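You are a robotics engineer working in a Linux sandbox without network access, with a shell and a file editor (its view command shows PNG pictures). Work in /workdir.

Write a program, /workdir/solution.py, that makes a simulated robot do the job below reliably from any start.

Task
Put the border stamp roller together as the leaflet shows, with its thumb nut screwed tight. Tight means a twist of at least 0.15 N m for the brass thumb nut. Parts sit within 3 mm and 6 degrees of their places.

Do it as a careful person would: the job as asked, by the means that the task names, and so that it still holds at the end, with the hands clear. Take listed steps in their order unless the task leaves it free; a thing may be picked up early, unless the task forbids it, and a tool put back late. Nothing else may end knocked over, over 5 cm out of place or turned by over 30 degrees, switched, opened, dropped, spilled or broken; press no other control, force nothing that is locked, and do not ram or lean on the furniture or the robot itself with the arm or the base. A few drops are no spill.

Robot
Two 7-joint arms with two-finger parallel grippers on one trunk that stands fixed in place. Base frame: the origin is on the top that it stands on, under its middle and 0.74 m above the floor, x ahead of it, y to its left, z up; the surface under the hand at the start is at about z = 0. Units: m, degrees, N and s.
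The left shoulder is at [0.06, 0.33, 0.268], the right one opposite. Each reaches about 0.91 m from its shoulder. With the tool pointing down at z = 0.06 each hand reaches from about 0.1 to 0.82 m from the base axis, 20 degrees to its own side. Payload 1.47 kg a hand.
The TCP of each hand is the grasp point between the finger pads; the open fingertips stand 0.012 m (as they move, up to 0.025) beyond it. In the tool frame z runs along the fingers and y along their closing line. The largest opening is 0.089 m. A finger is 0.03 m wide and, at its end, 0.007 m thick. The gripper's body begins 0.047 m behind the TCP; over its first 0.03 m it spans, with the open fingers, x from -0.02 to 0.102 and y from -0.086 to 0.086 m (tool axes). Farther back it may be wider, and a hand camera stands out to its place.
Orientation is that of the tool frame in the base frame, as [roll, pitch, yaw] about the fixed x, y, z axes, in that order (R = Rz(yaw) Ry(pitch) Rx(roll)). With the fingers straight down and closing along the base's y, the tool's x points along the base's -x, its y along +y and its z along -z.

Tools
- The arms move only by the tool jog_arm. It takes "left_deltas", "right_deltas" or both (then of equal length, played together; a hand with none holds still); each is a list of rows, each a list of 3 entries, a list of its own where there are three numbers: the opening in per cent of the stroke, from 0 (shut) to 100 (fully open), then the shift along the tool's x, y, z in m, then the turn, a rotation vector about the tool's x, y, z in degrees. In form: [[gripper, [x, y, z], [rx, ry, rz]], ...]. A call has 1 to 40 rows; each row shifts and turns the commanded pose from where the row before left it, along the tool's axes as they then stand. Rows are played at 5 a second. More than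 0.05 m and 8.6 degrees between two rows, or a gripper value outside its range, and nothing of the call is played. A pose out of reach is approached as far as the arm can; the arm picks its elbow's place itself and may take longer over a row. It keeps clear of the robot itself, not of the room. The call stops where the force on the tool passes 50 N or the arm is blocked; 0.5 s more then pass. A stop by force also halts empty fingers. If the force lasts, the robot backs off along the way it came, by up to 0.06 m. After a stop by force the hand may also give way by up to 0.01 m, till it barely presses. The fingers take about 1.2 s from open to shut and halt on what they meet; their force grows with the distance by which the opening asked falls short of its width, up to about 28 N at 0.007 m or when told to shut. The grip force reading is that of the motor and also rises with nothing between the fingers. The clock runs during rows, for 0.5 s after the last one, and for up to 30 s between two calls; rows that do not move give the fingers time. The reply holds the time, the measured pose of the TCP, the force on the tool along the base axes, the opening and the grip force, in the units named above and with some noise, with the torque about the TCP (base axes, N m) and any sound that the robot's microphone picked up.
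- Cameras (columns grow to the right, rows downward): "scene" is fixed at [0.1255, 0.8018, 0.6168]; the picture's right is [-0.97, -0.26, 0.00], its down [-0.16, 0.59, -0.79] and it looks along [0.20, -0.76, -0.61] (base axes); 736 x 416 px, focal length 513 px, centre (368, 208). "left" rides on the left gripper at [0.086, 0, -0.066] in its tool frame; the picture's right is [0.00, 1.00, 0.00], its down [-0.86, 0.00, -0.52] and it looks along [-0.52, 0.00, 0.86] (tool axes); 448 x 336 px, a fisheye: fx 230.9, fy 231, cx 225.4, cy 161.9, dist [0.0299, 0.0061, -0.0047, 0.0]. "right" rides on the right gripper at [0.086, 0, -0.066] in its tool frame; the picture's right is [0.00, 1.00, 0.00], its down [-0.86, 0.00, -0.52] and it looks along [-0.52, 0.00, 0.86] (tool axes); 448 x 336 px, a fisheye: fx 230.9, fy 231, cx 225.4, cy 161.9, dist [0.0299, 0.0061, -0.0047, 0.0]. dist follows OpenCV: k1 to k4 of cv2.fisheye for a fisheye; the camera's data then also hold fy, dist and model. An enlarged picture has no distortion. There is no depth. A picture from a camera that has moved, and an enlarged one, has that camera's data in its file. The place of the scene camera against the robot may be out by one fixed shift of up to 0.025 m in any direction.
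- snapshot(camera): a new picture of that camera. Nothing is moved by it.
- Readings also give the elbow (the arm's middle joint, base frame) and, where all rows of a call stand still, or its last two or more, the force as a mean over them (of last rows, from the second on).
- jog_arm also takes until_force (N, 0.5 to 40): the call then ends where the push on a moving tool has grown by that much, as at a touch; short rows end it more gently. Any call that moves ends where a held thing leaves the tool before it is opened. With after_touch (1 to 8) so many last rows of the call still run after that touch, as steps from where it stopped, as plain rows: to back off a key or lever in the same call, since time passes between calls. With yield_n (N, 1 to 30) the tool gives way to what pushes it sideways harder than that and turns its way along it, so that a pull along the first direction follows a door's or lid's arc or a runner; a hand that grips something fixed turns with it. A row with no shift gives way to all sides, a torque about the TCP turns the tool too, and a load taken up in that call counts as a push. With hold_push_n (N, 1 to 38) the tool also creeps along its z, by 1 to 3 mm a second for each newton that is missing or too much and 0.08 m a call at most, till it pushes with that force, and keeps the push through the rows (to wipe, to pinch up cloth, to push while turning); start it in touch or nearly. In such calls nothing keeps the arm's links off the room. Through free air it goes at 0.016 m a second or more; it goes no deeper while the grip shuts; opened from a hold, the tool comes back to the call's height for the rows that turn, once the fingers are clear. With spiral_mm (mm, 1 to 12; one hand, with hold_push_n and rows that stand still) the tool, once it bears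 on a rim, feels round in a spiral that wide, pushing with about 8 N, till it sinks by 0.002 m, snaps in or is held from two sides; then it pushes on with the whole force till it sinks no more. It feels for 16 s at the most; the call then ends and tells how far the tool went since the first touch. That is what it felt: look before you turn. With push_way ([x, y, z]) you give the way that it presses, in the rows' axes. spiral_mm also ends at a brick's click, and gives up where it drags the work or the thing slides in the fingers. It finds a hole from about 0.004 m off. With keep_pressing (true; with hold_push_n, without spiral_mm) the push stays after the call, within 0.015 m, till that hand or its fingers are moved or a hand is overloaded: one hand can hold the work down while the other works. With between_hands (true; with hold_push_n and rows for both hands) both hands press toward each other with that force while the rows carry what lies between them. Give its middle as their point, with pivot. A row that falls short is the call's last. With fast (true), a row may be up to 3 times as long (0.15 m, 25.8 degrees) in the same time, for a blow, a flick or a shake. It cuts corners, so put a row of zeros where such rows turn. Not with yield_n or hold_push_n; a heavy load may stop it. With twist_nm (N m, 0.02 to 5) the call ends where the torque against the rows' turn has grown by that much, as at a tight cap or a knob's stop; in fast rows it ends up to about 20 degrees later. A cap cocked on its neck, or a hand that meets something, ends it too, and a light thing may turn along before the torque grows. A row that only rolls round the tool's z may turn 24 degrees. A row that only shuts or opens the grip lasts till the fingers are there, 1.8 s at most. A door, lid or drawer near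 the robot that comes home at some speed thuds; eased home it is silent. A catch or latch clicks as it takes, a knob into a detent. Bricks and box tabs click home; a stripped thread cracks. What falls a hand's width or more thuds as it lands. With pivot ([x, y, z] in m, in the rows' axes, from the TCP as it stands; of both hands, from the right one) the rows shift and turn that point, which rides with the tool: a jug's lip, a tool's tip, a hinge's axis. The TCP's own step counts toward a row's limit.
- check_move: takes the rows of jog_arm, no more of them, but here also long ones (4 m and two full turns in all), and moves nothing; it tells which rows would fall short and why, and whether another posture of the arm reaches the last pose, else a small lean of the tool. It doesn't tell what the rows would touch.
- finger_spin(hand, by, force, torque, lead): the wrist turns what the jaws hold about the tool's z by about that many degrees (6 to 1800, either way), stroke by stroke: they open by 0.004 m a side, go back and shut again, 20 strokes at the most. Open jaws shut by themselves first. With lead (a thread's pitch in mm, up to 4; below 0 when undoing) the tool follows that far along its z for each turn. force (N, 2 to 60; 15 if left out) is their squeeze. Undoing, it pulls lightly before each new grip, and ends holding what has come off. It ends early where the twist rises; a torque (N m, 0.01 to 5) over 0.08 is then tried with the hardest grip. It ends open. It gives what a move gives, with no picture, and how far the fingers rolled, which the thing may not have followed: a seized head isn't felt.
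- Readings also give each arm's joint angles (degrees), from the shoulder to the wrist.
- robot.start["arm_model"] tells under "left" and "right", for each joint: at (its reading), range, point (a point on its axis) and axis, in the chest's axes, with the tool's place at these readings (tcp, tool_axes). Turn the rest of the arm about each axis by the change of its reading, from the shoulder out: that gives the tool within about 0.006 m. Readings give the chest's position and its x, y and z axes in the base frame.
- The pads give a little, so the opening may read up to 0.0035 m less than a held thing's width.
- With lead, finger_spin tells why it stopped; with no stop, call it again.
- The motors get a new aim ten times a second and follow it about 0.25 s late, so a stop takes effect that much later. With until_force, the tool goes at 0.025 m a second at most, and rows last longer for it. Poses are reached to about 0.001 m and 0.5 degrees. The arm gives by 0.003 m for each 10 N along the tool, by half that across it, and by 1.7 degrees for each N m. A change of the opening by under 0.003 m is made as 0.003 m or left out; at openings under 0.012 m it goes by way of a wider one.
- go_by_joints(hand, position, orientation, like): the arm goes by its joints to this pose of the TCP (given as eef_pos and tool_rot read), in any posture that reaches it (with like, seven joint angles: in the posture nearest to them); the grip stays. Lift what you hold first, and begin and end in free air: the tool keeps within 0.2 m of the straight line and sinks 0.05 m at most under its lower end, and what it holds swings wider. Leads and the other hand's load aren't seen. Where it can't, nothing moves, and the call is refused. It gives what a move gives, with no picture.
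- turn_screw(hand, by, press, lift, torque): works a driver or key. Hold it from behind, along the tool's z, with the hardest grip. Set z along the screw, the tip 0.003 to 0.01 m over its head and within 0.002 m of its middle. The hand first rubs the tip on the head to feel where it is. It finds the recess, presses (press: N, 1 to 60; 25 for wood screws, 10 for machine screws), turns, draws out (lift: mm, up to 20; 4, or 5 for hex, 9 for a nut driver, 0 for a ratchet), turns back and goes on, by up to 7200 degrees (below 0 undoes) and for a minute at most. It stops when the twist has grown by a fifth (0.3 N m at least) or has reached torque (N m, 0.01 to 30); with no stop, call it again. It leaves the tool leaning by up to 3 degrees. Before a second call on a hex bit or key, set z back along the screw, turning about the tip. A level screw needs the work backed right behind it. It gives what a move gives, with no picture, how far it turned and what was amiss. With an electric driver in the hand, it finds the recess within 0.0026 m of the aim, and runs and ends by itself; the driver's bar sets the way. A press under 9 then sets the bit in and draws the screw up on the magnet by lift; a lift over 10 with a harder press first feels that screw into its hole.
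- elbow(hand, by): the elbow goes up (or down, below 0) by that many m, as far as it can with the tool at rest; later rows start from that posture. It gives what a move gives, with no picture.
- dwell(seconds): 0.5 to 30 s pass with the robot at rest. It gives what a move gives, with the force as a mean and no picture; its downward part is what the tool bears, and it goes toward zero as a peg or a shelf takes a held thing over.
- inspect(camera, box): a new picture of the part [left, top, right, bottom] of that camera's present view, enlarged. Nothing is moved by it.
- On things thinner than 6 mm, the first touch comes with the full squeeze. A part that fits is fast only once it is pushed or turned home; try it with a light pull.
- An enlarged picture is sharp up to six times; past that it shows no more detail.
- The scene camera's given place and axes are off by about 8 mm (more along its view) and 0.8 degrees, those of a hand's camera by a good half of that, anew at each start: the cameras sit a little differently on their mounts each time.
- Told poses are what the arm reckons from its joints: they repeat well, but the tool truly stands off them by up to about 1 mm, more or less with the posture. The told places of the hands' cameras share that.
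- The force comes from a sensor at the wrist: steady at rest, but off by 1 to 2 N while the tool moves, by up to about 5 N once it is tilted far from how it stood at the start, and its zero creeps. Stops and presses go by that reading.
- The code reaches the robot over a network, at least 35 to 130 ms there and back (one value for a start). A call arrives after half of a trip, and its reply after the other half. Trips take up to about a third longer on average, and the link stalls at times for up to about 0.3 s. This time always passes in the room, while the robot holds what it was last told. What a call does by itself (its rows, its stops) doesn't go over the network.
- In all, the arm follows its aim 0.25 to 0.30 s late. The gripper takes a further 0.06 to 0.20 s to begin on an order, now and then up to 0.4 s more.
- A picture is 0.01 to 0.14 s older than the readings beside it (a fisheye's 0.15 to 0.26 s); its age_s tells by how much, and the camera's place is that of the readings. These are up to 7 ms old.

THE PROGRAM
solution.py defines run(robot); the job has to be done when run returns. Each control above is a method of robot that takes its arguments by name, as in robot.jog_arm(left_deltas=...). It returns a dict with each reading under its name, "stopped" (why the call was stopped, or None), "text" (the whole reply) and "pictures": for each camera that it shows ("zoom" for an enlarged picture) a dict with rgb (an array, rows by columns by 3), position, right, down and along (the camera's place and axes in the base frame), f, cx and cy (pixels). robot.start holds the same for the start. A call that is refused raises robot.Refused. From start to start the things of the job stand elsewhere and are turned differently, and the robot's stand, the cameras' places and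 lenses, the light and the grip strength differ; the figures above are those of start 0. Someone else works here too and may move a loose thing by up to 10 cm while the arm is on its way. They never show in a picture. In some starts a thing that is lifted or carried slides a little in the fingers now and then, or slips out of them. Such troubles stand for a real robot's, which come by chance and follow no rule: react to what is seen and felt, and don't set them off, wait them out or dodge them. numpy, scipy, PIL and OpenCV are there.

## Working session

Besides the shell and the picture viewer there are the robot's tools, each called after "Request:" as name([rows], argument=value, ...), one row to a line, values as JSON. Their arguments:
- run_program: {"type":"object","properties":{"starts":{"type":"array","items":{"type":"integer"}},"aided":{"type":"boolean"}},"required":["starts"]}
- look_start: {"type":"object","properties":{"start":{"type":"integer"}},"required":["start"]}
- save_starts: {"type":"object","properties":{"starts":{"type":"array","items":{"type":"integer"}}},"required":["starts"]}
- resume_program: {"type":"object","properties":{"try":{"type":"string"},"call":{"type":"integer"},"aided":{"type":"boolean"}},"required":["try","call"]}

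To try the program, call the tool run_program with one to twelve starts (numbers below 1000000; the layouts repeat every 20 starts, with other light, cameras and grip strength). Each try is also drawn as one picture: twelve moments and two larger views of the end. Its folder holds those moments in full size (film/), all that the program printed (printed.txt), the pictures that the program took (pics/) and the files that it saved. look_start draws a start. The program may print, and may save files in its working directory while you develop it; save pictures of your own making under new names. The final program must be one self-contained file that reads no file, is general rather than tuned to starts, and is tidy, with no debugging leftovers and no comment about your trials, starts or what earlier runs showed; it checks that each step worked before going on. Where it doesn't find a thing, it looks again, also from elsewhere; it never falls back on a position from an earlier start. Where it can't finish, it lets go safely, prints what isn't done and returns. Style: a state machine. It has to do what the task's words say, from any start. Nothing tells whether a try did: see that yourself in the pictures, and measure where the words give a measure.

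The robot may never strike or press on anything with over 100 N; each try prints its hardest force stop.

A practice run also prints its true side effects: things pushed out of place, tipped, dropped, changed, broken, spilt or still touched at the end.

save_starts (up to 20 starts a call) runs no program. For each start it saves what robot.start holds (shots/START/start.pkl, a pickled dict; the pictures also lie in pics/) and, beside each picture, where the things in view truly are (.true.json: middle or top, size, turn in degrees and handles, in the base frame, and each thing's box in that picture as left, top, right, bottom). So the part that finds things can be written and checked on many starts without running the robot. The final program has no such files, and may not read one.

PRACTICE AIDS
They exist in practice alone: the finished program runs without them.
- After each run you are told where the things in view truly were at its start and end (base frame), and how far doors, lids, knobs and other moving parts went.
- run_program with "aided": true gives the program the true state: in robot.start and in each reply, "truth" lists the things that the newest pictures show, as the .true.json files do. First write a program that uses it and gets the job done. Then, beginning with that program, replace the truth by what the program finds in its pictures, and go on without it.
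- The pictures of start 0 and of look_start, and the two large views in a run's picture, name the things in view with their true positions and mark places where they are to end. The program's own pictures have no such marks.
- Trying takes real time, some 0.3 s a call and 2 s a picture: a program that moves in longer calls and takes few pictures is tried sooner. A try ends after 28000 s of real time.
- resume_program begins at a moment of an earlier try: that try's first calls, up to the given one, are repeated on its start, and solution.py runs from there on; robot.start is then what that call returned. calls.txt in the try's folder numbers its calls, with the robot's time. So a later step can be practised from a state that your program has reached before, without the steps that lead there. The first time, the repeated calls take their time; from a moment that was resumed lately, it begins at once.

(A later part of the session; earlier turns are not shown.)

```bash
cd /workdir/dev; cat src/f_job.py
```

```text
# ---------------------------------------------------------------- the job

SCREW_NM = 0.22
TOUCH_N, EASE_N = 4.0, 3.0
LEANS = (0, 35, 55, 68)
MOST_VISITS, MOST_VAIN_SURVEYS = 30, 4
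LOOKOUTS = [hand_pose((0.27, 0.08, 0.36), 0), hand_pose((0.30, -0.10, 0.32), -15),
            hand_pose((0.36, 0.28, 0.33), 20), hand_pose((0.22, 0.12, 0.26), 0)]
RIGHT_RESTS = [[hand_pose((0.35, -0.3, 0.55), heading)] for heading in (-90, -60, -30)]


class State(Enum):
    PREPARE = auto()
    SURVEY = auto()
    SEARCH = auto()
    ARRANGE = auto()
    NUDGE = auto()
    FETCH = auto()
    FIT = auto()
    CHECK = auto()
    HOLD = auto()
    SCREW = auto()
    LEAVE = auto()
    RECOVER = auto()
    SET_DOWN = auto()
    GIVE_UP = auto()
    END = auto()


def span_of(part, place, heading):
    """How wide the part is between fingers that stand along the heading."""
    return part.width if abs(wrap(heading - yaw_of(place), 180)) < 45 else part.length


def grip_on(part, place, heading, offset=0.0):
    """Where the hand stands to take a part that lies at the place, by an offset along the heading."""
    middle, upward = middle_of(part, place), flat((0, 0, 0), -heading)[:3, :3] @ place[:3, 2]
    span = span_of(part, place, heading)
    depth = part.height / 2 - part.tip + 0.2 * part.width * norm(upward[:2])
    if span < part.length:
        depth += offset * upward[0] / max(upward[2], 0.5)
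    lean = -15 if tilt_of(place) > 140 else 0
    return hand_pose(middle - UP * depth, heading, lean) @ pose((-offset, 0, -tip_reach(span)))


def tilt_left(part, held, lean):
    """By how much a held part misses the tilts from which it falls flat, at this lean of the hand."""
    return max(0.0, tilt_of(right_side_up(part, hand_pose((0, 0, 0), 0, lean) @ held)) - 35)


def body_room(hand, points):
    """The gap between the points and the hand behind its fingers."""
    along, across, beyond = apply(inverse(hand), points).T
    return np.max([-0.045 - along, np.abs(across) - 0.09, beyond + 0.04, -0.34 - beyond], 0).min()


def finger_room(span, grip, points):
    """The gap between the points and the fingers, when these stand just open at the grip."""
    along, across, beyond = apply(inverse(grip), points).T
    height = tip_reach(span) - beyond
    outside = span / 2 + 0.003 + np.interp(height, (0.010, 0.017), (0.008, 0.014))
    gaps = np.max([np.abs(along) - 0.016, np.abs(across) - outside, span / 2 - np.abs(across)], 0)
    return np.where(height > 0.002, gaps, 1.0).min()


def likeness(grip, other):
    """1 for the same grip, falling to 0 as the fingers stand elsewhere."""
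    miss = inverse(grip) @ other
    return np.exp(-(norm(miss[:2, 3]) / 0.005) ** 2 - (wrap(yaw_of(miss), 180) / 20) ** 2)


def at_height(frame, z):
    return shifted(frame, UP * (z - frame[2, 3]))


class Job:
    """The state machine: each state's method does its step, checks it and names the next state."""

    def __init__(self, robot):
        self.cell = Cell(robot)
        self.left, self.right = self.cell.left, self.cell.right
        self.bench = Bench(self.cell)
        self.held = None  # the pose of the next part in the left hand's frame, while it is carried
        self.span = 0.0  # its width between the fingers
        self.fits_left = 0  # how often it may still be tried on its seat before it is taken anew
        self.failed_grips = []  # the grips that were tried on it and have not lifted it
        self.spots = []  # where it is to be searched for
        self.vain_surveys, self.tight, self.visits = 0, False, Counter()

    @property
    def part(self):
        return PARTS[min(self.bench.fitted, len(PARTS) - 1)]

    def run(self):
        state = State.PREPARE
        while state is not State.END:
            self.visits[state] += 1
            if self.visits[state] > MOST_VISITS:
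                state = State.GIVE_UP
            try:
                state = getattr(self, state.name.lower())()
            except Setback as setback:
                print(f"{state.name.capitalize()}: {setback}.")
                state = State.RECOVER

    # ------------------------------------------------------------ the steps that the states are made of

    def stand_off(self):
        """Brings the left camera straight over the roller; returns the hand's heading."""
        handle = self.bench.handle
        headings = [yaw_of(handle), yaw_of(handle) + 180]
        tops = [hand_pose((*(handle @ self.part.seat)[:2, 3], CRUISE_Z), heading) for heading in headings]
        low = self.part.seat[2, 3] + 0.025
        options = [[top @ pose((-0.07, 0, 0)), top, at_height(top, low)] for top in tops]
        return headings[self.left.visit(options)]

    def measure_roller(self):
        fit = self.bench.sight_roller(self.bench.handle, 7)
        if fit.support < 0.45:
            self.bench.handle = None
            raise Setback("the roller is not where it was")
        self.bench.handle = fit.pose

    def place_from(self, fit):
        if fit.support < self.part.chance:
            raise Setback(f"the {self.part.name} is not where it should be")
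        return fit.pose

    def measure_held(self):
        arm = self.left
        if not arm.holds(self.part.width):
            raise Setback(f"the {self.part.name} has left the fingers")
        fit = self.bench.sight_part(self.part, arm.pose @ self.held, (6, 2, 8), 10)
        self.held = inverse(arm.pose) @ self.place_from(fit)

    def measure_nut(self):
        self.measure_roller()
        fit = self.bench.sight_part(NUT, at_height(self.bench.handle, 0.04), (1.5, 1.5, 6), 1)
        if fit.support < NUT.chance:
            self.bench.fitted -= 1
        return self.place_from(fit)

    def descend(self, arm, goal, force=TOUCH_N):
        """Lowers open fingers round a thing; they may touch what it lies on, but nothing before that."""
        if arm.approach(goal, 0.005, until_force=force) and arm.is_at(goal, 0.004):
            arm.move(shifted(arm.pose, 0.001 * UP))
        if not arm.is_at(goal, 0.005):
            raise Setback(f"something is in the way of the {arm.side} fingers")

    def grips(self, points):
        """The headings and offsets at which the next part can be taken, its span and the fingers' room."""
        part, place, ways = self.part, self.bench.loose[self.part.name], []
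        for heading in yaw_of(place) + np.arange(0, 360, 90 if part is PLATE else 15):
            span = span_of(part, place, heading)
            for offset in 0.0035 * (np.arange(-8, 9) if span < part.length else np.arange(-3, 4)):
                room = finger_room(span, grip_on(part, place, heading, offset), points)
                ways.append((heading, offset, span, room))
        return np.array(ways)

    def grip_cost(self, grip, offset, span, room):
        """Grows for fingers that are hemmed in, off the middle, aslant on the part or where they failed."""
        part, place = self.part, self.bench.loose[self.part.name]
        return (20 * max(0, 1 - room / 0.008) ** 2 + 200 * abs(offset) + 8 * (span > part.width)
                + 40 * abs(grip[:3, 1] @ place[:3, 2])
                + min(tilt_left(part, inverse(grip) @ place, lean) for lean in LEANS)
                + 30 * sum(likeness(grip, failed) for failed in self.failed_grips))

    def hover(self):
        """Brings the open left hand over the best grip of the next part; returns that grip and its way."""
        part, bench = self.part, self.bench
        ways = self.grips(bench.surroundings(part))
        grips = [grip_on(part, bench.loose[part.name], *way[:2]) for way in ways]
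        costs = np.array([self.grip_cost(grip, *way[1:]) for grip, way in zip(grips, ways)])
        best = [np.where(ways[:, 0] == heading, costs, np.inf).argmin() for heading in np.unique(ways[:, 0])]
        choice = best[self.left.visit([[at_height(grips[k], CRUISE_Z), grips[k]] for k in best], costs[best])]
        heading, offset, self.span, room = ways[choice]
        self.left.set_fingers(self.span + 0.006 + np.clip(room, 0, 0.01) / (1 + len(self.failed_grips)) ** 2)
        return grips[choice], heading, offset

    def shut(self, arm, width, name):
        arm.set_fingers(0)
        if not arm.holds(width):
            raise Setback(f"the {arm.side} hand has no proper hold of the {name}")

    def seated_hand(self, seat):
        """Where the hand stands when the held part lies on its seat."""
        hand, part = self.left.pose, self.left.pose @ self.held
        turn = wrap(yaw_of(seat) - yaw_of(part), 180) if self.part is PLATE else 0
        if tilt_of(part) > 2:
            return flat(seat[:3, 3], yaw_of(part) + turn) @ inverse(self.held)
        upright = hand_pose((0, 0, 0), yaw_of(hand) + 180 + turn)
        return shifted(upright, seat[:3, 3] - apply(upright, self.held[:3, 3]))

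    def ease_down(self, gap):
        """Twists a part that has caught to and fro about the axle under a light push."""
        angle = 8 if self.part is not PLATE else 3 if gap > 0.011 else 1
        axle = apply(inverse(self.left.pose), (*self.bench.handle[:2, 3], self.part.seat[2, 3] + gap))
        self.left.jog([((0, 0, 0), (0, 0, sign * angle)) for sign in (1, -1, -1, 1) * 5], hold_push_n=EASE_N,
                      pivot=(axle if self.part is PLATE else self.held[:3, 3]).tolist())

    def let_go(self, arm):
        """Opens the fingers, having lowered what they carry until it rests on something."""
        shut = arm.opening == 0
        if shut and arm is self.left and arm.width > 0.016:
            arm.approach(at_height(arm.pose, 0.015), 0.002, until_force=TOUCH_N)
        arm.set_fingers(max(arm.width + 0.016 if shut else arm.opening, 0.036))

    def state_for_loose(self):
        part, bench = self.part, self.bench
        if bench.is_near_seat(part):
            return State.CHECK
        if self.grips(bench.roller_points())[:, 3].max() < 0 or bench.roller_is_badly_placed(but=part):
            return State.ARRANGE
        if len(self.failed_grips) > 1 and self.grips(bench.surroundings(part))[:, 3].max() < 0.003:
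            return State.NUDGE
        return State.FETCH

    def state_for_held(self):
        return State.FIT if self.fits_left > 0 else State.SET_DOWN

    # ------------------------------------------------------------ the states

    def prepare(self):
        """Takes the right arm out of the way and sets up the left hand's camera."""
        self.right.visit(RIGHT_RESTS)
        self.left.set_fingers(STROKE)
        self.left.visit([[LOOKOUTS[self.visits[State.RECOVER] % len(LOOKOUTS)]]])
        self.left.camera.calibrate()
        return State.SURVEY

    def survey(self):
        """Finds the roller and the next part, from one lookout after another."""
        bench, wanted, plans, leaflet_seen = self.bench, (), [], False
        bench.handle, last_place = None, bench.loose.get(self.part.name)
        if self.held is None:
            bench.loose, wanted = {}, PARTS[bench.fitted:]
            self.left.set_fingers(STROKE)
        for lookout in LOOKOUTS:
            self.left.visit([[lookout]])
            plans.append(Plan(self.left.camera.wide()))
            bench.note_overview(plans[0])
            leaflet_seen = leaflet_seen or bench.find_fixtures(plans[-1])
            if leaflet_seen and bench.find_roller_and(wanted, plans[-1]):
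                break
        else:
            missing = "leaflet" if not leaflet_seen else "handle" if bench.handle is None else self.part.name
            print(f"The {missing} is not in plain sight.")
            self.vain_surveys += 1
            if self.vain_surveys > MOST_VAIN_SURVEYS:
                return State.GIVE_UP
            if bench.handle is None:
                return State.SURVEY
            self.spots = [] if last_place is None else [pose(middle_of(self.part, last_place))]
            self.spots += bench.likely_spots(self.part, plans)
            bench.vacant = []
            return State.SEARCH
        if self.held is not None:
            return self.state_for_held()
        if wanted:
            return self.state_for_loose()
        return State.ARRANGE if bench.roller_is_badly_placed(but=None) else State.HOLD

    def search(self):
        """Takes a close look from two sides at each spot where the next part may have come to rest."""
        arm, part, bench = self.left, self.part, self.bench
        arm.set_fingers(STROKE)
        for spot in filterfalse(bench.is_vacant, self.spots):
            bench.vacant.append(spot)
            views = []
            for side in (0, 90):
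                arm.visit([[hand_pose((*spot[:2, 3], 0.1), side + turn)] for turn in (-15, 15, 165, 195)])
                box = box_round(shifted(spot, -UP * (part.width / 2 + 0.004)), part.length / 2 + 0.014,
                                part.width + 0.012)
                views.append(arm.camera.zoom(box).coarse(spot))
            fit = match_tumbled(views, part, spot)
            if fit.support > part.chance + 0.06:
                bench.loose[part.name], self.vain_surveys = right_side_up(part, fit.pose), 0
                bench.vacant.pop()
                return self.state_for_loose()
        return State.SURVEY

    def arrange(self):
        """Carries the handle by its block to where both arms can work on it."""
        arm, bench, target = self.left, self.bench, self.bench.best_workplace()
        turning_place = bench.free_place(with_roller=False)

        def way(side, spin):
            turn = wrap(yaw_of(target) - yaw_of(bench.handle) - spin) + spin
            turning = [flat(turning_place, yaw_of(bench.handle) + turn * k / 6) @ pose((-HANDLE_MIDDLE, 0, 0))
                       for k in range(7)]
            hands = [place @ hand_pose((PIN_X, 0, 0.032), side) for place in (bench.handle, *turning, target)]
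            lifted = [at_height(hand, 0.064) for hand in hands]
            return [at_height(hands[0], CRUISE_Z), hands[0], *lifted, hands[-1]]

        choices = [(side, spin) for side in (0, 180) for spin in (-110, 110)]
        choice = choices[arm.visit([way(*choice) for choice in choices])]
        arm.set_fingers(BLOCK_WIDTH + 0.02)
        self.measure_roller()
        above, grip, *carry, down = way(*choice)
        arm.move(above)
        self.descend(arm, grip)
        self.shut(arm, BLOCK_WIDTH, "handle")
        for waypoint in carry:
            arm.move(waypoint, 0.012)
        arm.approach(shifted(down, -0.002 * UP), 0.003, until_force=TOUCH_N)
        arm.set_fingers(BLOCK_WIDTH + 0.02)
        arm.rise()
        return State.SURVEY

    def nudge(self):
        """Slides the next part out of a place that is too tight for the fingers, with their tips on it."""
        arm, part, bench = self.left, self.part, self.bench
        place, slide, points = bench.loose[part.name], bench.way_out(part), bench.surroundings(part)
        top = middle_of(part, place) + UP * part.height / 2
        points = points[points[:, 2] > top[2] - 0.002]
        hands = [hand_pose(top + UP * tip_reach(0) + share * part.width * slide / norm(slide), heading)
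                 for heading in range(0, 360, 30) for share in (0, 0.2, 0.4)]
        costs = [2 * norm(hand[:2, 3] - top[:2]) / part.width
                 + max(0, 0.004 - gap_to_oblong(points, hand, -0.015, 0.015, 0.008).min()) / MM * 4
                 for hand in hands]
        hand = hands[arm.visit([[at_height(hand, CRUISE_Z), hand] for hand in hands], costs)]
        self.failed_grips = []
        seen = self.place_from(bench.sight_part(part, place, (8, 8, 6)))
        hand = shifted(hand, middle_of(part, seen) - middle_of(part, place))
        arm.set_fingers(0)
        arm.move(at_height(hand, CRUISE_Z))
        if arm.approach(shifted(hand, -0.004 * UP), 0.005, until_force=EASE_N):
            arm.approach(shifted(arm.pose, slide), 0.002, hold_push_n=EASE_N)
        arm.rise()
        return State.SURVEY

    def fetch(self):
        """Measures the next part from close by and lifts it."""
        arm, part, bench = self.left, self.part, self.bench
        place = bench.loose[part.name]
        planned, heading, offset = self.hover()
        fit = bench.sight_part(part, place, (8, 8, 6))
        if fit.support < part.chance + 0.06:
            print(f"The {part.name} does not show where it was seen.")
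            self.failed_grips.append(planned)
            self.spots = [pose(middle_of(part, place))]
            return State.SEARCH
        miss, place = inverse(place) @ fit.pose, fit.pose
        if norm(miss[:3, 3]) > 0.008 or tilt_of(miss) > 8:
            bench.loose[part.name] = right_side_up(part, place)
            return State.FETCH
        self.failed_grips.append(planned)
        heading += wrap(yaw_of(place) - heading, 90) if part is PLATE else 0
        grip = grip_on(part, place, heading, offset)
        arm.move(at_height(grip, CRUISE_Z))
        self.descend(arm, grip)
        self.shut(arm, self.span, part.name)
        self.held = inverse(arm.pose) @ place @ pose(turn=UP * (heading - yaw_of(place)))
        self.fits_left = 2 if tilt_of(place) < 8 and self.span == part.width else 0
        self.failed_grips, self.vain_surveys = [], 0
        bench.note_lift(part, place)
        arm.move(shifted(grip, 0.012 * UP), 0.004)
        arm.rise()
        return self.state_for_held()

    def fit(self):
        """Lowers the held part onto the axle or stud and lets go once it is down."""
        arm, part = self.left, self.part
        heading = self.stand_off()
        self.measure_roller()
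        seat = self.bench.handle @ part.seat
        arm.move(hand_pose((*seat[:2, 3], CRUISE_Z), heading))
        self.fits_left -= 1
        self.measure_held()
        goal = self.seated_hand(seat)
        arm.move(shifted(goal, UP * (STUD_TOP + 0.003 - seat[2, 3])), 0.005)
        arm.approach(shifted(goal, -0.001 * UP), 0.001, until_force=TOUCH_N)
        gaps = [np.inf, (arm.pose - goal)[2, 3]]
        while arm.holds(part.width) and 0.0025 < gaps[-1] < gaps[-2] - 0.001:
            self.ease_down(gaps[-1])
            gaps.append((arm.pose - goal)[2, 3])
        if arm.holds(part.width) and gaps[-1] > 0.0025:
            self.measure_held()
            if (arm.pose @ self.held - seat)[2, 3] > 0.003:
                raise Setback(f"the {part.name} does not go down")
        arm.set_fingers(part.width + 0.014)
        self.held = None
        arm.rise()
        return State.CHECK

    def check(self):
        """Looks whether the part that was let go lies on its seat."""
        bench, part = self.bench, self.part
        self.stand_off()
        place = self.place_from(bench.sight_on_seat(part))
        bench.fitted += 1
        fit = bench.sight_roller(bench.handle, 5)
        miss = inverse(fit.pose @ part.seat) @ place
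        if fit.support < 0.45 or norm(miss[:2, 3]) > 0.002 or miss[2, 3] > 0.0035 or tilt_of(miss) > 4:
            bench.fitted -= 1
            bench.loose[part.name] = place
            return State.FETCH
        bench.handle = fit.pose
        print(f"The {part.name} is on.")
        return State.HOLD if part is NUT else State.SURVEY

    def hold(self):
        """The right hand takes the end of the grip, leaning away from the left one over the nut."""
        arm, handle, grip = self.right, self.bench.handle, hand_pose((0.15, 0, 0.028), 180, -20)
        self.left.set_fingers(NUT.width + 0.014)
        self.left.visit([[handle @ hand_pose(UP * z, side) for z in (CRUISE_Z + 0.01, 0.064)]
                         for side in (0, 180)], [0, 3])
        self.measure_roller()
        arm.set_fingers(GRIP_WIDTH + 0.024)
        arm.visit([[shifted(self.bench.handle @ grip, UP * z) for z in (0.06, 0)]])
        self.measure_roller()
        self.descend(arm, self.bench.handle @ grip, TOUCH_N + 2)
        self.shut(arm, GRIP_WIDTH, "grip")
        return State.SCREW

    def screw(self):
        """Spins the nut down the stud and proves the twist that it then bears."""
        arm = self.left
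        grip = grip_on(NUT, self.measure_nut(), yaw_of(arm.pose) + 180)
        arm.move(at_height(grip, CRUISE_Z))
        self.descend(arm, grip)
        for _ in range(5):
            reply = self.cell.call("finger_spin", hand="left", by=900, lead=THREAD_PITCH_MM, torque=SCREW_NM)
            if reply["stopped"]:
                break
        self.shut(arm, NUT.width, NUT.name)
        stopped = arm.jog([((0, 0, 0), (0, 0, 1))] * 10, twist_nm=SCREW_NM) or ""
        arm.set_fingers(NUT.width + 0.014)
        arm.rise(CRUISE_Z + 0.01)
        if "torque" not in stopped:
            raise Setback("the thumb nut does not bear the twist")
        if self.measure_nut()[2, 3] > NUT_HOME + 0.002:
            raise Setback("the thumb nut is not down on the plate")
        self.tight = True
        return State.LEAVE

    def leave(self):
        """Takes both hands clear of the finished roller."""
        self.right.set_fingers(GRIP_WIDTH + 0.024)
        self.right.rise(0.15)
        self.left.rise(0.2)
        print("The roller is together and its thumb nut is tight.")
        return State.END

    def recover(self):
        """Frees both hands, save from a part that is still held, so that the job can be taken up again."""
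        self.cell.call("dwell", seconds=1.0)
        if not self.left.holds(self.span):
            self.held = None
        if self.held is None:
            self.let_go(self.left)
        self.left.rise()
        if not any(self.right.is_at(rest) for rest, in RIGHT_RESTS):
            self.let_go(self.right)
            self.right.rise()
            self.right.visit(RIGHT_RESTS)
        if self.tight:
            return State.LEAVE
        if self.held is not None and self.bench.handle is not None:
            return self.state_for_held()
        return State.SURVEY if self.left.camera.calibrated else State.PREPARE

    def set_down(self):
        """Lays the held part on the bare table, as upright as the hand can lean, to be taken anew."""
        part, bench = self.part, self.bench
        spot = bench.free_place(with_roller=True) + 0.02 * UP
        points = bench.surroundings(part)
        ways = [(hand_pose(spot, heading, lean), lean) for heading in range(0, 360, 30) for lean in LEANS]
        ways = [(hand, lean) for hand, lean in ways if lean == 0 or body_room(hand, points) > -0.015]
        costs = [3 * tilt_left(part, self.held, lean) + 0.05 * lean - min(0, body_room(hand, points) / MM)
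                 for hand, lean in ways]
        self.left.visit([[at_height(hand, CRUISE_Z), hand] for hand, _ in ways], costs)
        self.let_go(self.left)
        self.held = None
        self.left.rise()
        return State.SURVEY

    def give_up(self):
        """Lays down what is held, takes the hands clear and tells what is left to do."""
        steps = [self.set_down] if self.held is not None and self.bench.handle is not None else []
        for arm in (self.left, self.right):
            steps += [partial(self.let_go, arm), partial(arm.rise, 0.15)]
        for step in steps:
            try:
                step()
            except Setback as setback:
                print(f"Letting go: {setback}.")
        undone = [f"the {part.name} is not on" for part in PARTS[self.bench.fitted:]]
        print("Not done: " + ", ".join(undone + ["the thumb nut is not tight"]) + ".")
        return State.END


def run(robot):
    Job(robot).run()
```

```bash
cd /workdir/runs/030_start92; ls | head -30; cat printed.txt; cat dbg.txt | cut -c1-220 | head -150
```

```text
calls.txt
dbg.txt
film
film.png
log.pkl
pics
printed.txt
solution.py
v001.jpg
v002.jpg
v003.jpg
v004.jpg
v005.jpg
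v006.jpg
v007.jpg
v008.jpg
v009.jpg
v010.jpg
v011.jpg
v012.jpg
v013.jpg
v014.jpg
v015.jpg
v016.jpg
v017.jpg
v018.jpg
v019.jpg
v020.jpg
v021.jpg
v022.jpg
[0] PREPARE fitted=0
    v1 fingers 0.96 at [ 268.    81.9  357.6 -180.   179.7] d [1.8 2.4 1.9 0.2] 
    v2 fingers 0.96 at [ 268.    81.9  357.5 -179.9  179.6] d [ 0.  0.  0. -0.] 
[13] SURVEY fitted=0
    v3 tray 0.88 at [231.1 404.9  -0.   87.5   0. ] d [ 0.9  1.  -0.   0.5] 
    v4 tray 0.96 at [ 254.2 -111.1   -0.    85.4    0. ] d [-1.  -0.3 -0.   1.4] 
    v5 roller 0.86 at [309.   92.3   0.7  99.8   0. ] d [-1.5  1.3  0.2 -0.2] 
    v6 pink wheel 1.00 at [271.9 378.3   7.5   0.    0. ] d [-0.1  2.3 -0.5  0. ]  true [271. 378.   6.] -93.0 0
    v7 spacer 0.79 at [221.6 -74.4  13.8  -0.    0. ] d [-0.4  1.6  5.8 -0. ]  true [220. -75.  14.] -94.0 0
    v8 spacer 0.80 at [221.6 -74.6  13.4  -0.    0.3] d [-0.4  1.4  5.4 -0. ]  true [220. -75.  14.] -94.0 0
    v9 teal wheel 0.99 at [192.  427.1   6.9   0.    0. ] d [-0.   1.1 -1.1  0. ]  true [191. 427.   6.] -93.0 0
    v10 side plate 0.25 at [304.1 121.6   9.  103.8   0. ] d [ 8.4 -5.   1.  -4.2]  true [ 297. -116.   14.] -94.0 0
    v11 side plate 0.28 at [305.8 115.4   8.6 108.5  13.7] d [ 2.1 -4.6  0.6  0.6]  true [ 297. -116.   14.] -94.0 0
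    v12 side plate 0.75 at [ 299.  -115.6   13.3   85.7    0. ] d [2.3 1.2 5.3 1.7]  true [ 297. -116.   14.] -94.0 0
    v13 side plate 0.74 at [ 300.1 -117.3    9.9   85.3    2.2] d [ 0.7 -0.   1.9  1.3]  true [ 297. -116.   14.] -94.0 0
    v14 thumb nut 0.97 at [ 216.4 -144.2    5.6    3.1    0. ] d [ 0.4 -4.2 -2.4  3.1]  true [ 215. -145.    6.] -94.0 0
[16] ARRANGE fitted=0
    v15 roller 0.81 at [307.5  91.7   0.7  99.7   0. ] d [-0.4  1.5  0.2 -0.1] 
      [32] left jog_arm 12 {'until_force': 4.0} [298.5 142.6  33.1 -80.1   0.3] F [0.1 0.3 0. ] Tz 0.01 w 40.8  
      [34] left jog_arm 1 {} [299.3 143.1  33.  -80.1   0.3] F [0.  0.5 0.1] Tz 0.0 w 22.0  
      [52] left jog_arm 12 {'until_force': 4.0} [272.7 142.9  33.7 115.1   0.6] F [-0.2  0.7  1.2] Tz 0.03 w 22.0 stopped in row 12 (left hand): the force on the tool changed by as muc 
[55] SURVEY fitted=0
    v16 tray 0.92 at [231.6 405.3  -0.   87.4   0. ] d [ 1.3  0.5 -0.   0.4] 
    v17 tray 0.91 at [ 254.  -110.5   -0.    85.3    0. ] d [-0.5 -0.1 -0.   1.3] 
    v18 roller 0.86 at [252.  190.9   0.5 -65.    0. ] d [-2.6  1.3 -0.  -1. ] 
    v19 pink wheel 1.00 at [272.2 378.7   7.6   0.    0. ] d [ 0.2  0.7 -0.4  0. ]  true [271. 378.   6.] -93.0 0
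    v20 spacer 0.77 at [221.5 -73.9  13.8  -0.    0. ] d [-0.5  0.1  5.8 -0. ]  true [220. -75.  14.] -94.0 0
    v21 spacer 0.78 at [221.6 -74.   13.5   0.    0.5] d [-0.4  0.   5.5 -0. ]  true [220. -75.  14.] -94.0 0
    v22 teal wheel 1.00 at [192.4 427.6   7.1   0.    0. ] d [ 0.4  1.6 -0.9  0. ]  true [191. 427.   6.] -93.0 0
    v23 side plate 0.32 at [267.4 170.2   9.3 115.6   0. ] d [ 3.6 -8.9  1.3  7.6]  true [ 297. -116.   14.] -94.0 0
    v24 side plate 0.32 at [266.5 165.7  10.3 118.4  23.4] d [-0.4 -6.7  2.3  9.4]  true [ 297. -116.   14.] -94.0 0
    v25 side plate 0.73 at [ 299.  -115.3   12.6   85.6    0. ] d [2.6 1.3 4.6 1.6]  true [ 297. -116.   14.] -94.0 0
    v26 side plate 0.74 at [ 299.9 -116.8    9.6   85.3    1.9] d [1.2 0.2 1.6 1.3]  true [ 297. -116.   14.] -94.0 0
    v27 thumb nut 0.97 at [ 216.3 -143.6    5.3    2.9    0. ] d [ 0.3 -3.6 -2.7  2.9]  true [ 215. -145.    6.] -94.0 0
[66] FETCH fitted=0
    v28 pink wheel 1.00 at [270.6 378.2   6.8  -0.    0. ] d [-1.6 -0.5 -0.8 -0. ]  true [271. 378.   6.] -93.0 0
      [83] left jog_arm 12 {'until_force': 4.0} [270.8 378.4  31.5 -75.    0.1] F [-0.2 -0.3 -0.2] Tz 0.01 w 68.0  
      [85] left jog_arm 1 {} [270.7 378.3  31.6 -75.    0.1] F [ 0.1 -0.2  0.1] Tz 0.01 w 51.6  
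      [96] left jog_arm 23 {'until_force': 3} [288.3 447.   31.7 -92.4   0.1] F [ 0.  -0.2  0.5] Tz 0.01 w 51.6 stopped in row 21 (left hand): the force on the tool changed by as muc 
      [101] left jog_arm 1 {} [286.8 446.6  87.8 -92.4   0.1] F [ 0.1  0.  -0.2] Tz 0.01 w 0.0  
      [105] left jog_arm 10 {'until_force': 3} [271.9 432.5  42.4 -47.7   0.1] F [ 0.  -0.4  1. ] Tz 0.01 w 0.0 stopped in row 10 (left hand): the force on the tool changed by as muc 
      [108] left jog_arm 11 {'hold_push_n': 3} [287.2 446.6  42.4 -47.6   0. ] F [-1.4 -0.7  3.9] Tz 0.0 w 0.0  
Fit: TEST DROP pink wheel corner.
[110] RECOVER fitted=0
[113] SURVEY fitted=0
    v29 tray 0.93 at [ 254.1 -110.7   -0.    85.4    0. ] d [-0.7 -0.2 -0.   1.4] 
    v30 tray 0.82 at [231.7 405.3   0.   87.2   0. ] d [1.3 0.4 0.  0.2] 
    v31 roller 0.86 at [251.9 190.7   0.5 -64.9   0. ] d [-2.5  1.1  0.  -0.9] 
    v32 pink wheel 1.00 at [303.3 460.7   7.2  -0.    0. ] d [ 1.3  0.7 -0.8  0. ]  true [302. 460.   6.] -110.0 0
    v33 spacer 0.78 at [221.3 -74.1  14.   -0.    0. ] d [-0.7 -0.1  6.  -0. ]  true [220. -75.  14.] -94.0 0
    v34 spacer 0.78 at [221.3 -74.1  14.    0.    0.6] d [-0.7 -0.1  6.  -0. ]  true [220. -75.  14.] -94.0 0
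    v35 teal wheel 1.00 at [192.5 427.5   7.3   0.    0. ] d [ 0.5  1.5 -0.7  0. ]  true [191. 427.   6.] -93.0 0
    v36 side plate 0.35 at [267.3 170.2   9.2 115.9   0. ] d [ 3.6 -8.9  1.2  7.9]  true [ 297. -116.   14.] -94.0 0
    v37 side plate 0.33 at [266.4 168.7  11.5 116.7  18.4] d [ 2.5 -7.5  3.5  7.4]  true [ 297. -116.   14.] -94.0 0
    v38 side plate 0.75 at [ 298.8 -115.8   12.4   85.6    0. ] d [2.  1.4 4.4 1.6]  true [ 297. -116.   14.] -94.0 0
    v39 side plate 0.75 at [ 299.6 -117.1    9.8   85.3    1.6] d [0.8 0.5 1.8 1.3]  true [ 297. -116.   14.] -94.0 0
    v40 thumb nut 0.96 at [ 216.  -143.9    5.5    3.1    0. ] d [ 0.  -3.9 -2.5  3.1]  true [ 215. -145.    6.] -94.0 0
[123] FETCH fitted=0
    v41 pink wheel 0.99 at [302.  459.9   6.4   0.    0. ] d [-1.3 -0.9 -0.8 -0. ]  true [302. 460.   6.] -110.0 0
      [140] left jog_arm 12 {'until_force': 4.0} [ 294.9  452.9   37.5 -135.1    0. ] F [0.  0.1 1.2] Tz 0.01 w 58.0 stopped in row 12 (left hand): the force on the tool changed by as muc 
Fetch: something is in the way of the left fingers.
[140] RECOVER fitted=0
[145] SURVEY fitted=0
    v42 tray 0.97 at [ 254.5 -110.3   -0.    85.8    0. ] d [-2.3 -0.6 -0.  -1.2] 
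    v43 tray 0.79 at [231.5 405.7  -0.   87.5   0. ] d [-0.3  0.4 -0.   0.5] 
    v44 roller 0.85 at [252.1 191.2   0.5 -64.9   0. ] d [-2.8  1.5  0.  -0.9] 
    v45 pink wheel 1.00 at [303.  460.9   7.9  -0.    0. ] d [ 1.   0.9 -0.1  0. ]  true [302. 460.   6.] -110.0 0
    v46 spacer 0.81 at [221.8 -73.9  13.8  -0.    0. ] d [-0.2  0.1  5.8 -0. ]  true [220. -75.  14.] -94.0 0
    v47 spacer 0.81 at [221.9 -73.9  13.8  -0.    0.6] d [-0.1  0.1  5.8 -0. ]  true [220. -75.  14.] -94.0 0
    v48 teal wheel 1.00 at [192.3 427.6   7.8   0.    0. ] d [ 0.3  1.6 -0.2  0. ]  true [191. 427.   6.] -93.0 0
    v49 side plate 0.33 at [267.5 170.5   9.9 115.8   0. ] d [ 3.8 -9.2  1.9  7.8]  true [ 297. -116.   14.] -94.0 0
    v50 side plate 0.33 at [266.7 166.1  10.4 118.6  23. ] d [-0.1 -7.   2.4  9.5]  true [ 297. -116.   14.] -94.0 0
    v51 side plate 0.75 at [ 299.3 -115.2   12.9   85.6    0. ] d [2.7 0.9 4.9 1.6]  true [ 297. -116.   14.] -94.0 0
    v52 side plate 0.75 at [ 300.4 -116.8    9.6   85.3    2.1] d [ 1.2 -0.2  1.6  1.3]  true [ 297. -116.   14.] -94.0 0
    v53 thumb nut 0.96 at [ 216.7 -143.6    5.5    3.1    0. ] d [ 0.7 -3.6 -2.5  3.1]  true [ 215. -145.    6.] -94.0 0
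[154] FETCH fitted=0
    v54 pink wheel 1.00 at [301.7 459.8   6.6   0.    0. ] d [-1.4 -1.2 -1.3 -0. ]  true [302. 460.   6.] -110.0 0
      [172] left jog_arm 12 {'until_force': 4.0} [302.2 449.9  37.7 -89.8   0.1] F [0.2 0.3 0.3] Tz 0.0 w 58.0 stopped in row 12 (left hand): the force on the tool changed by as muc 
Fetch: something is in the way of the left fingers.
[172] RECOVER fitted=0
[176] SURVEY fitted=0
    v55 tray 0.96 at [ 254.6 -110.9   -0.    85.4    0. ] d [-0.9 -0.7 -0.   1.4] 
    v56 tray 0.79 at [231.7 405.   -0.   87.4   0. ] d [ 0.9  0.4 -0.   0.4] 
    v57 roller 0.85 at [252.2 190.7   0.5 -64.9   0. ] d [-2.3  1.3  0.  -0.9] 
    v58 pink wheel 1.00 at [303.1 460.3   7.6   0.    0. ] d [ 1.1  0.3 -0.4  0. ]  true [302. 459.   6.] -110.0 0
    v59 spacer 0.76 at [222.  -74.2  14.   -0.    0. ] d [-0.   1.8  6.  -0. ]  true [220. -75.  14.] -94.0 0
    v60 spacer 0.76 at [222.  -74.3  13.9   0.    0.2] d [-0.   1.7  5.9 -0. ]  true [220. -75.  14.] -94.0 0
    v61 teal wheel 1.00 at [192.4 427.4   6.9   0.    0. ] d [ 0.4  1.4 -1.1  0. ]  true [191. 427.   6.] -93.0 0
    v62 side plate 0.25 at [268.1 170.1   9.3 115.2   0. ] d [ 3.3 -9.6  1.3  7.2]  true [ 297. -116.   14.] -94.0 0
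    v63 side plate 0.31 at [266.4 168.7  11.9 116.4  22.3] d [ 2.5 -7.5  3.9  6.9]  true [ 297. -116.   14.] -94.0 0
    v64 side plate 0.76 at [ 299.4 -115.5   13.3   85.7    0. ] d [2.4 0.8 5.3 1.7]  true [ 297. -116.   14.] -94.0 0
    v65 side plate 0.76 at [ 300.4 -117.1   10.1   85.4    2.3] d [ 1.  -0.3  2.1  1.4]  true [ 297. -116.   14.] -94.0 0
    v66 thumb nut 0.96 at [ 216.8 -144.1    5.5    3.     0. ] d [ 0.8 -4.1 -2.5  3. ]  true [ 215. -145.    6.] -94.0 0
[185] NUDGE fitted=0
    v67 pink wheel 0.99 at [301.9 459.8   6.5   0.    0. ] d [-1.2 -0.5 -1.1 -0. ]  true [302. 459.   6.] -110.0 0
      [200] left jog_arm 1 {} [ 302.9  460.3   88.3 -120.     0. ] F [ 0.1 -0.1  0.1] Tz 0.01 w 0.0  
      [203] left jog_arm 10 {'until_force': 3.0} [ 302.   459.9   42.4 -120.     0. ] F [ 0.3 -0.2  0.8] Tz 0.0 w 0.0 stopped in row 10 (left hand): the force on the tool changed by as muc 
      [206] left jog_arm 11 {'hold_push_n': 3.0} [ 287.7  444.8   42.2 -119.9    0.1] F [0.6 1.  2.6] Tz 0.0 w 0.0  
[208] SURVEY fitted=0
    v68 tray 0.84 at [231.7 405.6   0.   87.3   0. ] d [1.6 0.4 0.  0.3] 
    v69 tray 0.95 at [ 254.1 -110.4   -0.    85.4    0. ] d [-0.3 -0.1 -0.   1.4] 
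    v70 roller 0.86 at [252.  191.1   0.5 -65.    0. ] d [-1.4 -5.9 -0.   3. ] 
    v71 pink wheel 1.00 at [288.4 445.1   8.1   0.    0. ] d [0.4 1.1 0.1 0. ]  true [287. 444.   6.] -110.0 0
    v72 spacer 0.82 at [221.4 -73.7  13.7  -0.    0. ] d [-0.6  0.3  5.7 -0. ]  true [220. -75.  14.] -94.0 0
    v73 spacer 0.81 at [221.4 -73.7  13.8   0.    0.3] d [-0.6  0.3  5.8 -0. ]  true [220. -75.  14.] -94.0 0
    v74 teal wheel 1.00 at [192.5 427.8   7.5   0.    0. ] d [ 0.5  1.8 -0.5  0. ]  true [191. 427.   6.] -93.0 0
    v75 side plate 0.33 at [267.4 170.6   9.1 115.6   0. ] d [ 4.  -9.1  1.1  7.6]  true [ 297. -116.   14.] -94.0 0
    v76 side plate 0.32 at [266.6 168.7  10.5 117.1  17.6] d [ 2.5 -7.7  2.5  7.7]  true [ 297. -116.   14.] -94.0 0
    v77 side plate 0.76 at [ 298.9 -115.6   11.8   85.6    0. ] d [0.3 1.1 3.8 1.6]  true [ 297. -116.   14.] -94.0 0
    v78 side plate 0.75 at [ 299.5 -116.5   10.    85.4    1.4] d [-0.5  0.4  2.   1.4]  true [ 297. -116.   14.] -94.0 0
    v79 thumb nut 0.97 at [ 216.1 -143.9    4.6    3.     0. ] d [ 0.1 -3.9 -3.4  3. ]  true [ 215. -145.    6.] -94.0 0
[217] FETCH fitted=0
    v80 pink wheel 1.00 at [286.7 444.3   6.4   0.    0. ] d [-1.7 -0.8 -1.7  0. ]  true [287. 444.   6.] -110.0 0
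      [236] left jog_arm 12 {'until_force': 4.0} [286.4 444.   30.1  -0.1   0.1] F [ 0.2 -0.2  0.1] Tz 0.0 w 62.4  
      [238] left jog_arm 1 {} [286.4 443.9  30.3  -0.1   0.1] F [ 0.  -0.1  0.3] Tz 0.01 w 52.0  
[241] FIT fitted=0
    v81 roller 0.97 at [250.5 189.2   0.3 -64.8   0. ] d [ 1.1 -2.1 -0.2  0.1] 
    v82 pink wheel 0.92 at [250.  189.2  63.5 -65.2   0.5] d [ 0.1  0.2 -0.8  0. ]  true [250. 190.  64.] 5.0 0
    held [ -0.   -0.2 -24.5   0.1  -0.6   0. ]
      rel seat [ 0.92 -0.18 48.24 -0.37] aim err [ 0.23 -0.95  0.52]
      [262] left jog_arm 40 {'until_force': 4.0} [250.6 189.7  28.7 114.7   0.1] F [-0.1  0.1 -0.2] Tz 0.0 w 52.0  
      rel seat [-0.52  0.   -0.06 -0.37] aim err [-0.17  0.45  0.94]
[265] CHECK fitted=0
    v83 pink wheel 0.85 at [250.6 189.9   3.8 -64.8   0. ] d [-0.7  0.4 -6.5  0. ]  true [250. 190.   4.] 5.0 0
    v84 pink wheel 0.85 at [250.6 189.9   3.8 -64.8   0.2] d [-0.6  0.4 -6.5  0. ]  true [250. 190.   4.] 5.0 0
    v85 roller 0.86 at [250.6 189.9   0.1 -65.1   0. ] d [-0.6  0.3 -0.4 -0.3] 
The pink wheel is on.
[268] SURVEY fitted=1
    v86 tray 0.89 at [231.8 405.4  -0.   87.4   0. ] d [ 1.4  0.3 -0.   0.4] 
    v87 tray 0.95 at [ 254.3 -110.5   -0.    85.3    0. ] d [-0.5 -0.3 -0.   1.3] 
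    v88 roller 0.82 at [252.1 191.3   0.5 -65.1   0. ] d [-1.6 -5.8  0.   2.9] 
    v89 spacer 0.78 at [221.6 -73.9  13.7  -0.    0. ] d [-0.4  0.1  5.7 -0. ]  true [220. -75.  14.] -94.0 0
    v90 spacer 0.78 at [221.6 -73.9  13.7  -0.    0.2] d [-0.4  0.1  5.7 -0. ]  true [220. -75.  14.] -94.0 0
    v91 teal wheel 1.00 at [192.5 427.8   7.    0.    0. ] d [ 0.5  1.8 -1.   0. ]  true [191. 427.   6.] -93.0 0
    v92 side plate 0.75 at [ 299.1 -115.7   12.1   85.6    0. ] d [2.2 1.1 4.1 1.6]  true [ 297. -116.   14.] -94.0 0
    v93 side plate 0.75 at [ 299.9 -117.     9.5   85.3    1.8] d [1.  0.2 1.5 1.3]  true [ 297. -116.   14.] -94.0 0
    v94 thumb nut 0.96 at [ 216.3 -143.7    5.4    3.     0. ] d [ 0.3 -3.7 -2.6  3. ]  true [ 215. -145.    6.] -94.0 0
[278] FETCH fitted=1
    v95 spacer 0.88 at [220.  -75.1  14.4   0.    0. ] d [-1.6 -1.2  0.7 -0. ]  true [220. -75.  14.] -94.0 0
    v96 spacer 0.89 at [219.7 -75.1  14.6   0.    0.9] d [-1.9 -1.2  0.9 -0. ]  true [220. -75.  14.] -94.0 0
      [293] left jog_arm 10 {'until_force': 4.0} [ 219.7  -75.3   38.9 -165.1    0.2] F [ 0.  -0.3  0.3] Tz 0.0 w 38.0  
      [294] left jog_arm 1 {} [ 219.7  -75.3   39.  -165.1    0.2] F [ 0.  -0.1  0.2] Tz 0.01 w 21.6  
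      [305] left jog_arm 23 {'until_force': 3} [ 185.3 -160.3   31.1  -94.7    0.1] F [-0.1 -0.2  0.7] Tz 0.01 w 21.6 stopped in row 21 (left hand): the force on the tool changed by as muc 
      [310] left jog_arm 1 {} [ 185.  -160.8   88.5  -94.7    0.2] F [ 0.2 -0.2  0. ] Tz 0.0 w 0.0  
      [315] left jog_arm 12 {'until_force': 3} [ 191.5 -155.3   36.3  -49.7    0.1] F [-0.2 -0.1  0.9] Tz 0.01 w 0.0 stopped in row 12 (left hand): the force on the tool changed by as muc 
      [318] left jog_arm 14 {'hold_push_n': 3} [ 171.7 -171.9   36.3  -49.7    0.1] F [0.9 0.7 3.4] Tz 0.0 w 0.0  
Fit: TEST DROP spacer corner.
[320] RECOVER fitted=1
[323] SURVEY fitted=1
    v97 tray 0.89 at [232.  404.9  -0.   87.3   0. ] d [ 0.9  0.1 -0.   0.3] 
```

```bash
cd /workdir/dev; cat y_dbg.py; cat x_corner.py
```

```text
import pickle
np.set_printoptions(precision=2,suppress=True,linewidth=220)
import builtins
def note(*a):
    with open('dbg.txt','a') as f: builtins.print(*a,file=f)
def print(*a): note(*a); builtins.print(*a) if not str(a[0]).startswith((' ','[','The ')) or 'together' in a[0] else None
LOG=[]; J=None; TRUE={}
NAMES={'pink wheel':'pink stamp wheel','teal wheel':'teal stamp wheel','spacer':'black spacer','side plate':'steel side plate','thumb nut':'brass thumb nut'}
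def off(F): return np.r_[F[:3,3]*1e3,turn_of(F)].round(1)
def where(F): return np.r_[F[:3,3]*1e3,yaw_of(F),min(tilt_of(F),180-tilt_of(F)) if F[2,2]<0 and J.left.is_at(F) or F[2,2]<0 and J.right.is_at(F) else tilt_of(F)].round(1)
def draw(view,outline,fit,text=''):
    im=view.lens['rgb'].copy()
    e=outline(apply(inverse(fit.pose),view.camera[:3,3])); p,n=view.trace(e,fit.pose[None]); m,ok=view.edge_offsets(p[0],n[0],e[:,6:],3)
    for q,mm,o in zip(p[0],m,ok):
        if abs(q).max()<5000: cv2.circle(im,tuple(q.round().astype(int)),1,(0,255,0) if o and abs(mm)<1 else (255,0,0),-1)
    cv2.putText(im,f'{text} {fit.support:.2f}',(4,16),0,.55,(0,0,255),2)
    return im
_match=match
def match(views,outline,guess,spread):
    f=_match(views,outline,guess,spread); name='tray' if outline is tray_outline else next((p.name for p in PARTS if p.outline is outline or p.solid is outline),'fingers' if outline is finger_outline else 'roller')
    if np.max(spread[3:5])==18 or spread[0]==24: return f
    LOG.append(dict(tag=name,pic=views[0].lens,camera=views[0].camera,pose=f.pose,support=f.support,guess=guess,spread=spread,fitted=J.bench.fitted,state=J.now,hand=J.left.pose,truth=dict(TRUE)))
    ims=[draw(v,outline,f,f'{len(LOG)} {name}')[...,::-1] for v in views]; cv2.imwrite(f'v{len(LOG):03d}.jpg',np.hstack([cv2.resize(i,(448,448)) for i in ims]) if len(ims)>1 else ims[0])
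    t=TRUE.get(NAMES.get(name)); extra=''
    if t: extra=f" true {np.array(t['centre'])*1e3-[0,0,next(p.height for p in PARTS if p.name==name)*500]} {t['yaw']} {t['tilt']}"
    print(f'    v{len(LOG)} {name} {f.support:.2f} at',where(f.pose),'d',off(inverse(guess)@f.pose)[[0,1,2,5]],extra)
    return f
_call=Cell.call
def call(self,control,**a):
    r=_call(self,control,**a)
    for t in r.get('truth',[]) or []: TRUE[t['name']]=t
    if control in('jog_arm','finger_spin') or r.get('stopped'):
        side=a.get('hand') or ('left' if 'left_deltas' in a else 'right'); arm=getattr(self,side); rows=a.get(side+'_deltas',[])
        opt={k:v for k,v in a.items() if 'deltas' not in k and k not in('hand','pivot','position','orientation','like')}
        if opt and len(rows)!=1 or r.get('stopped') or len(rows)==1 and rows[0][0]==0 and not np.any(rows[0][1]):
            print(f"      [{r['time_s']:.0f}] {side} {control} {len(rows)} {opt}",where(arm.pose),'F',arm.reading('contact_force'),'Tz',arm.reading('ft_torque')[2],'w',round(arm.width*1e3,1),(r.get('stopped') or '')[:70].replace('the force on the tool changed by as much as','FORCE'),r.get('fingers rolled',''))
    for l in r['text'].split('\n'):
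        if l.startswith(('sound','heard','micro')): print('      SOUND',l)
    return r
Cell.call=call
def _wrap(name):
    f=getattr(Job,name)
    def g(self):
        self.now=name; print(f"[{self.cell.readings['time_s']:.0f}] {name.upper()} fitted={self.bench.fitted}"); return f(self)
    setattr(Job,name,g)
for s in State:
    if s is not State.END: _wrap(s.name.lower())
_seated=Job.seated_hand
def seated(self,seat):
    print('    held',off(pose(turn=(0,180,0))@self.held@flat((0,0,0),-yaw_of(pose(turn=(0,180,0))@self.held)))); return _seated(self,seat)
Job.seated_hand=seated
_approach=Arm.approach
def approach(self,goal,step,**o):
    s=_approach(self,goal,step,**o)
    if J.now=='fit' and J.held is not None and step<=.005 and J.bench.handle is not None:
        e=inverse(J.bench.handle@J.part.seat)@self.pose@J.held; print('      rel seat',np.r_[e[:3,3]*1e3,wrap(yaw_of(e),180)],'aim err',(self.pose-goal)[:3,3]*1e3)
    return s
Arm.approach=approach
def run(robot):
    global J
    LOG.clear(); TRUE.clear(); J=Job(robot)
    try: J.run()
    finally: pickle.dump(LOG,open('log.pkl','wb'))

MOST_VISITS=60
_done=set()
_fit=Job.fit
def fit(self):
    part,arm,bench=self.part,self.left,self.bench
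    if part.name in _done: return _fit(self)
    _done.add(part.name)
    opts=[]
    for tray in bench.trays:
        for sx in(-1,1):
            for sy in(-1,1):
                m=0.014+(0.004 if part.width<.03 else 0)
                spot=tray@pose((sx*(.084-part.length/2-m),sy*(.094-part.width/2-m),0))
                pts=np.vstack([bench.obstacles(but=part)[1+2*304:],np.ones((1,3))])
                if norm(pts[:,:2]-spot[:2,3]).min()>part.length/2+.012:
                    for h in(0,180): opts.append((spot@hand_pose((0,0,.03),h),apply(tray,(sx*(m+.001),sy*(m+.001),0))-tray[:3,3],spot))
    hand,slide,spot=opts[arm.visit([[at_height(o[0],CRUISE_Z),o[0]] for o in opts],np.random.default_rng(len(_done)).uniform(0,2,len(opts)))]
    arm.move(at_height(shifted(hand,(hand[:3,3]-(hand@self.held)[:3,3])),CRUISE_Z))
    arm.approach(at_height(arm.pose,.02),.003,until_force=3); arm.set_fingers(part.width+.006); self.held=None; arm.rise()
    arm.set_fingers(0)
    yaw=np.degrees(np.arctan2(slide[1],slide[0])); u=slide/norm(slide)
    hs=[hand_pose(spot[:3,3]-u*.4*part.width+UP*(.006+part.height+tip_reach(0)-.004),yaw+t) for t in(90,-90)]
    h=hs[arm.visit([[at_height(h,CRUISE_Z),h] for h in hs])]
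    arm.approach(h,.005,until_force=3); arm.approach(shifted(arm.pose,slide),.002,hold_push_n=3); arm.rise()
    raise Setback(f'TEST DROP {part.name} corner')
Job.fit=fit
Job.hold=lambda self: State.END
_run=run
def run(robot):
    _done.clear(); _run(robot)
def print(*a):
    note(*a)
    if str(a[0]).startswith('Not done'): builtins.print(*a)
```

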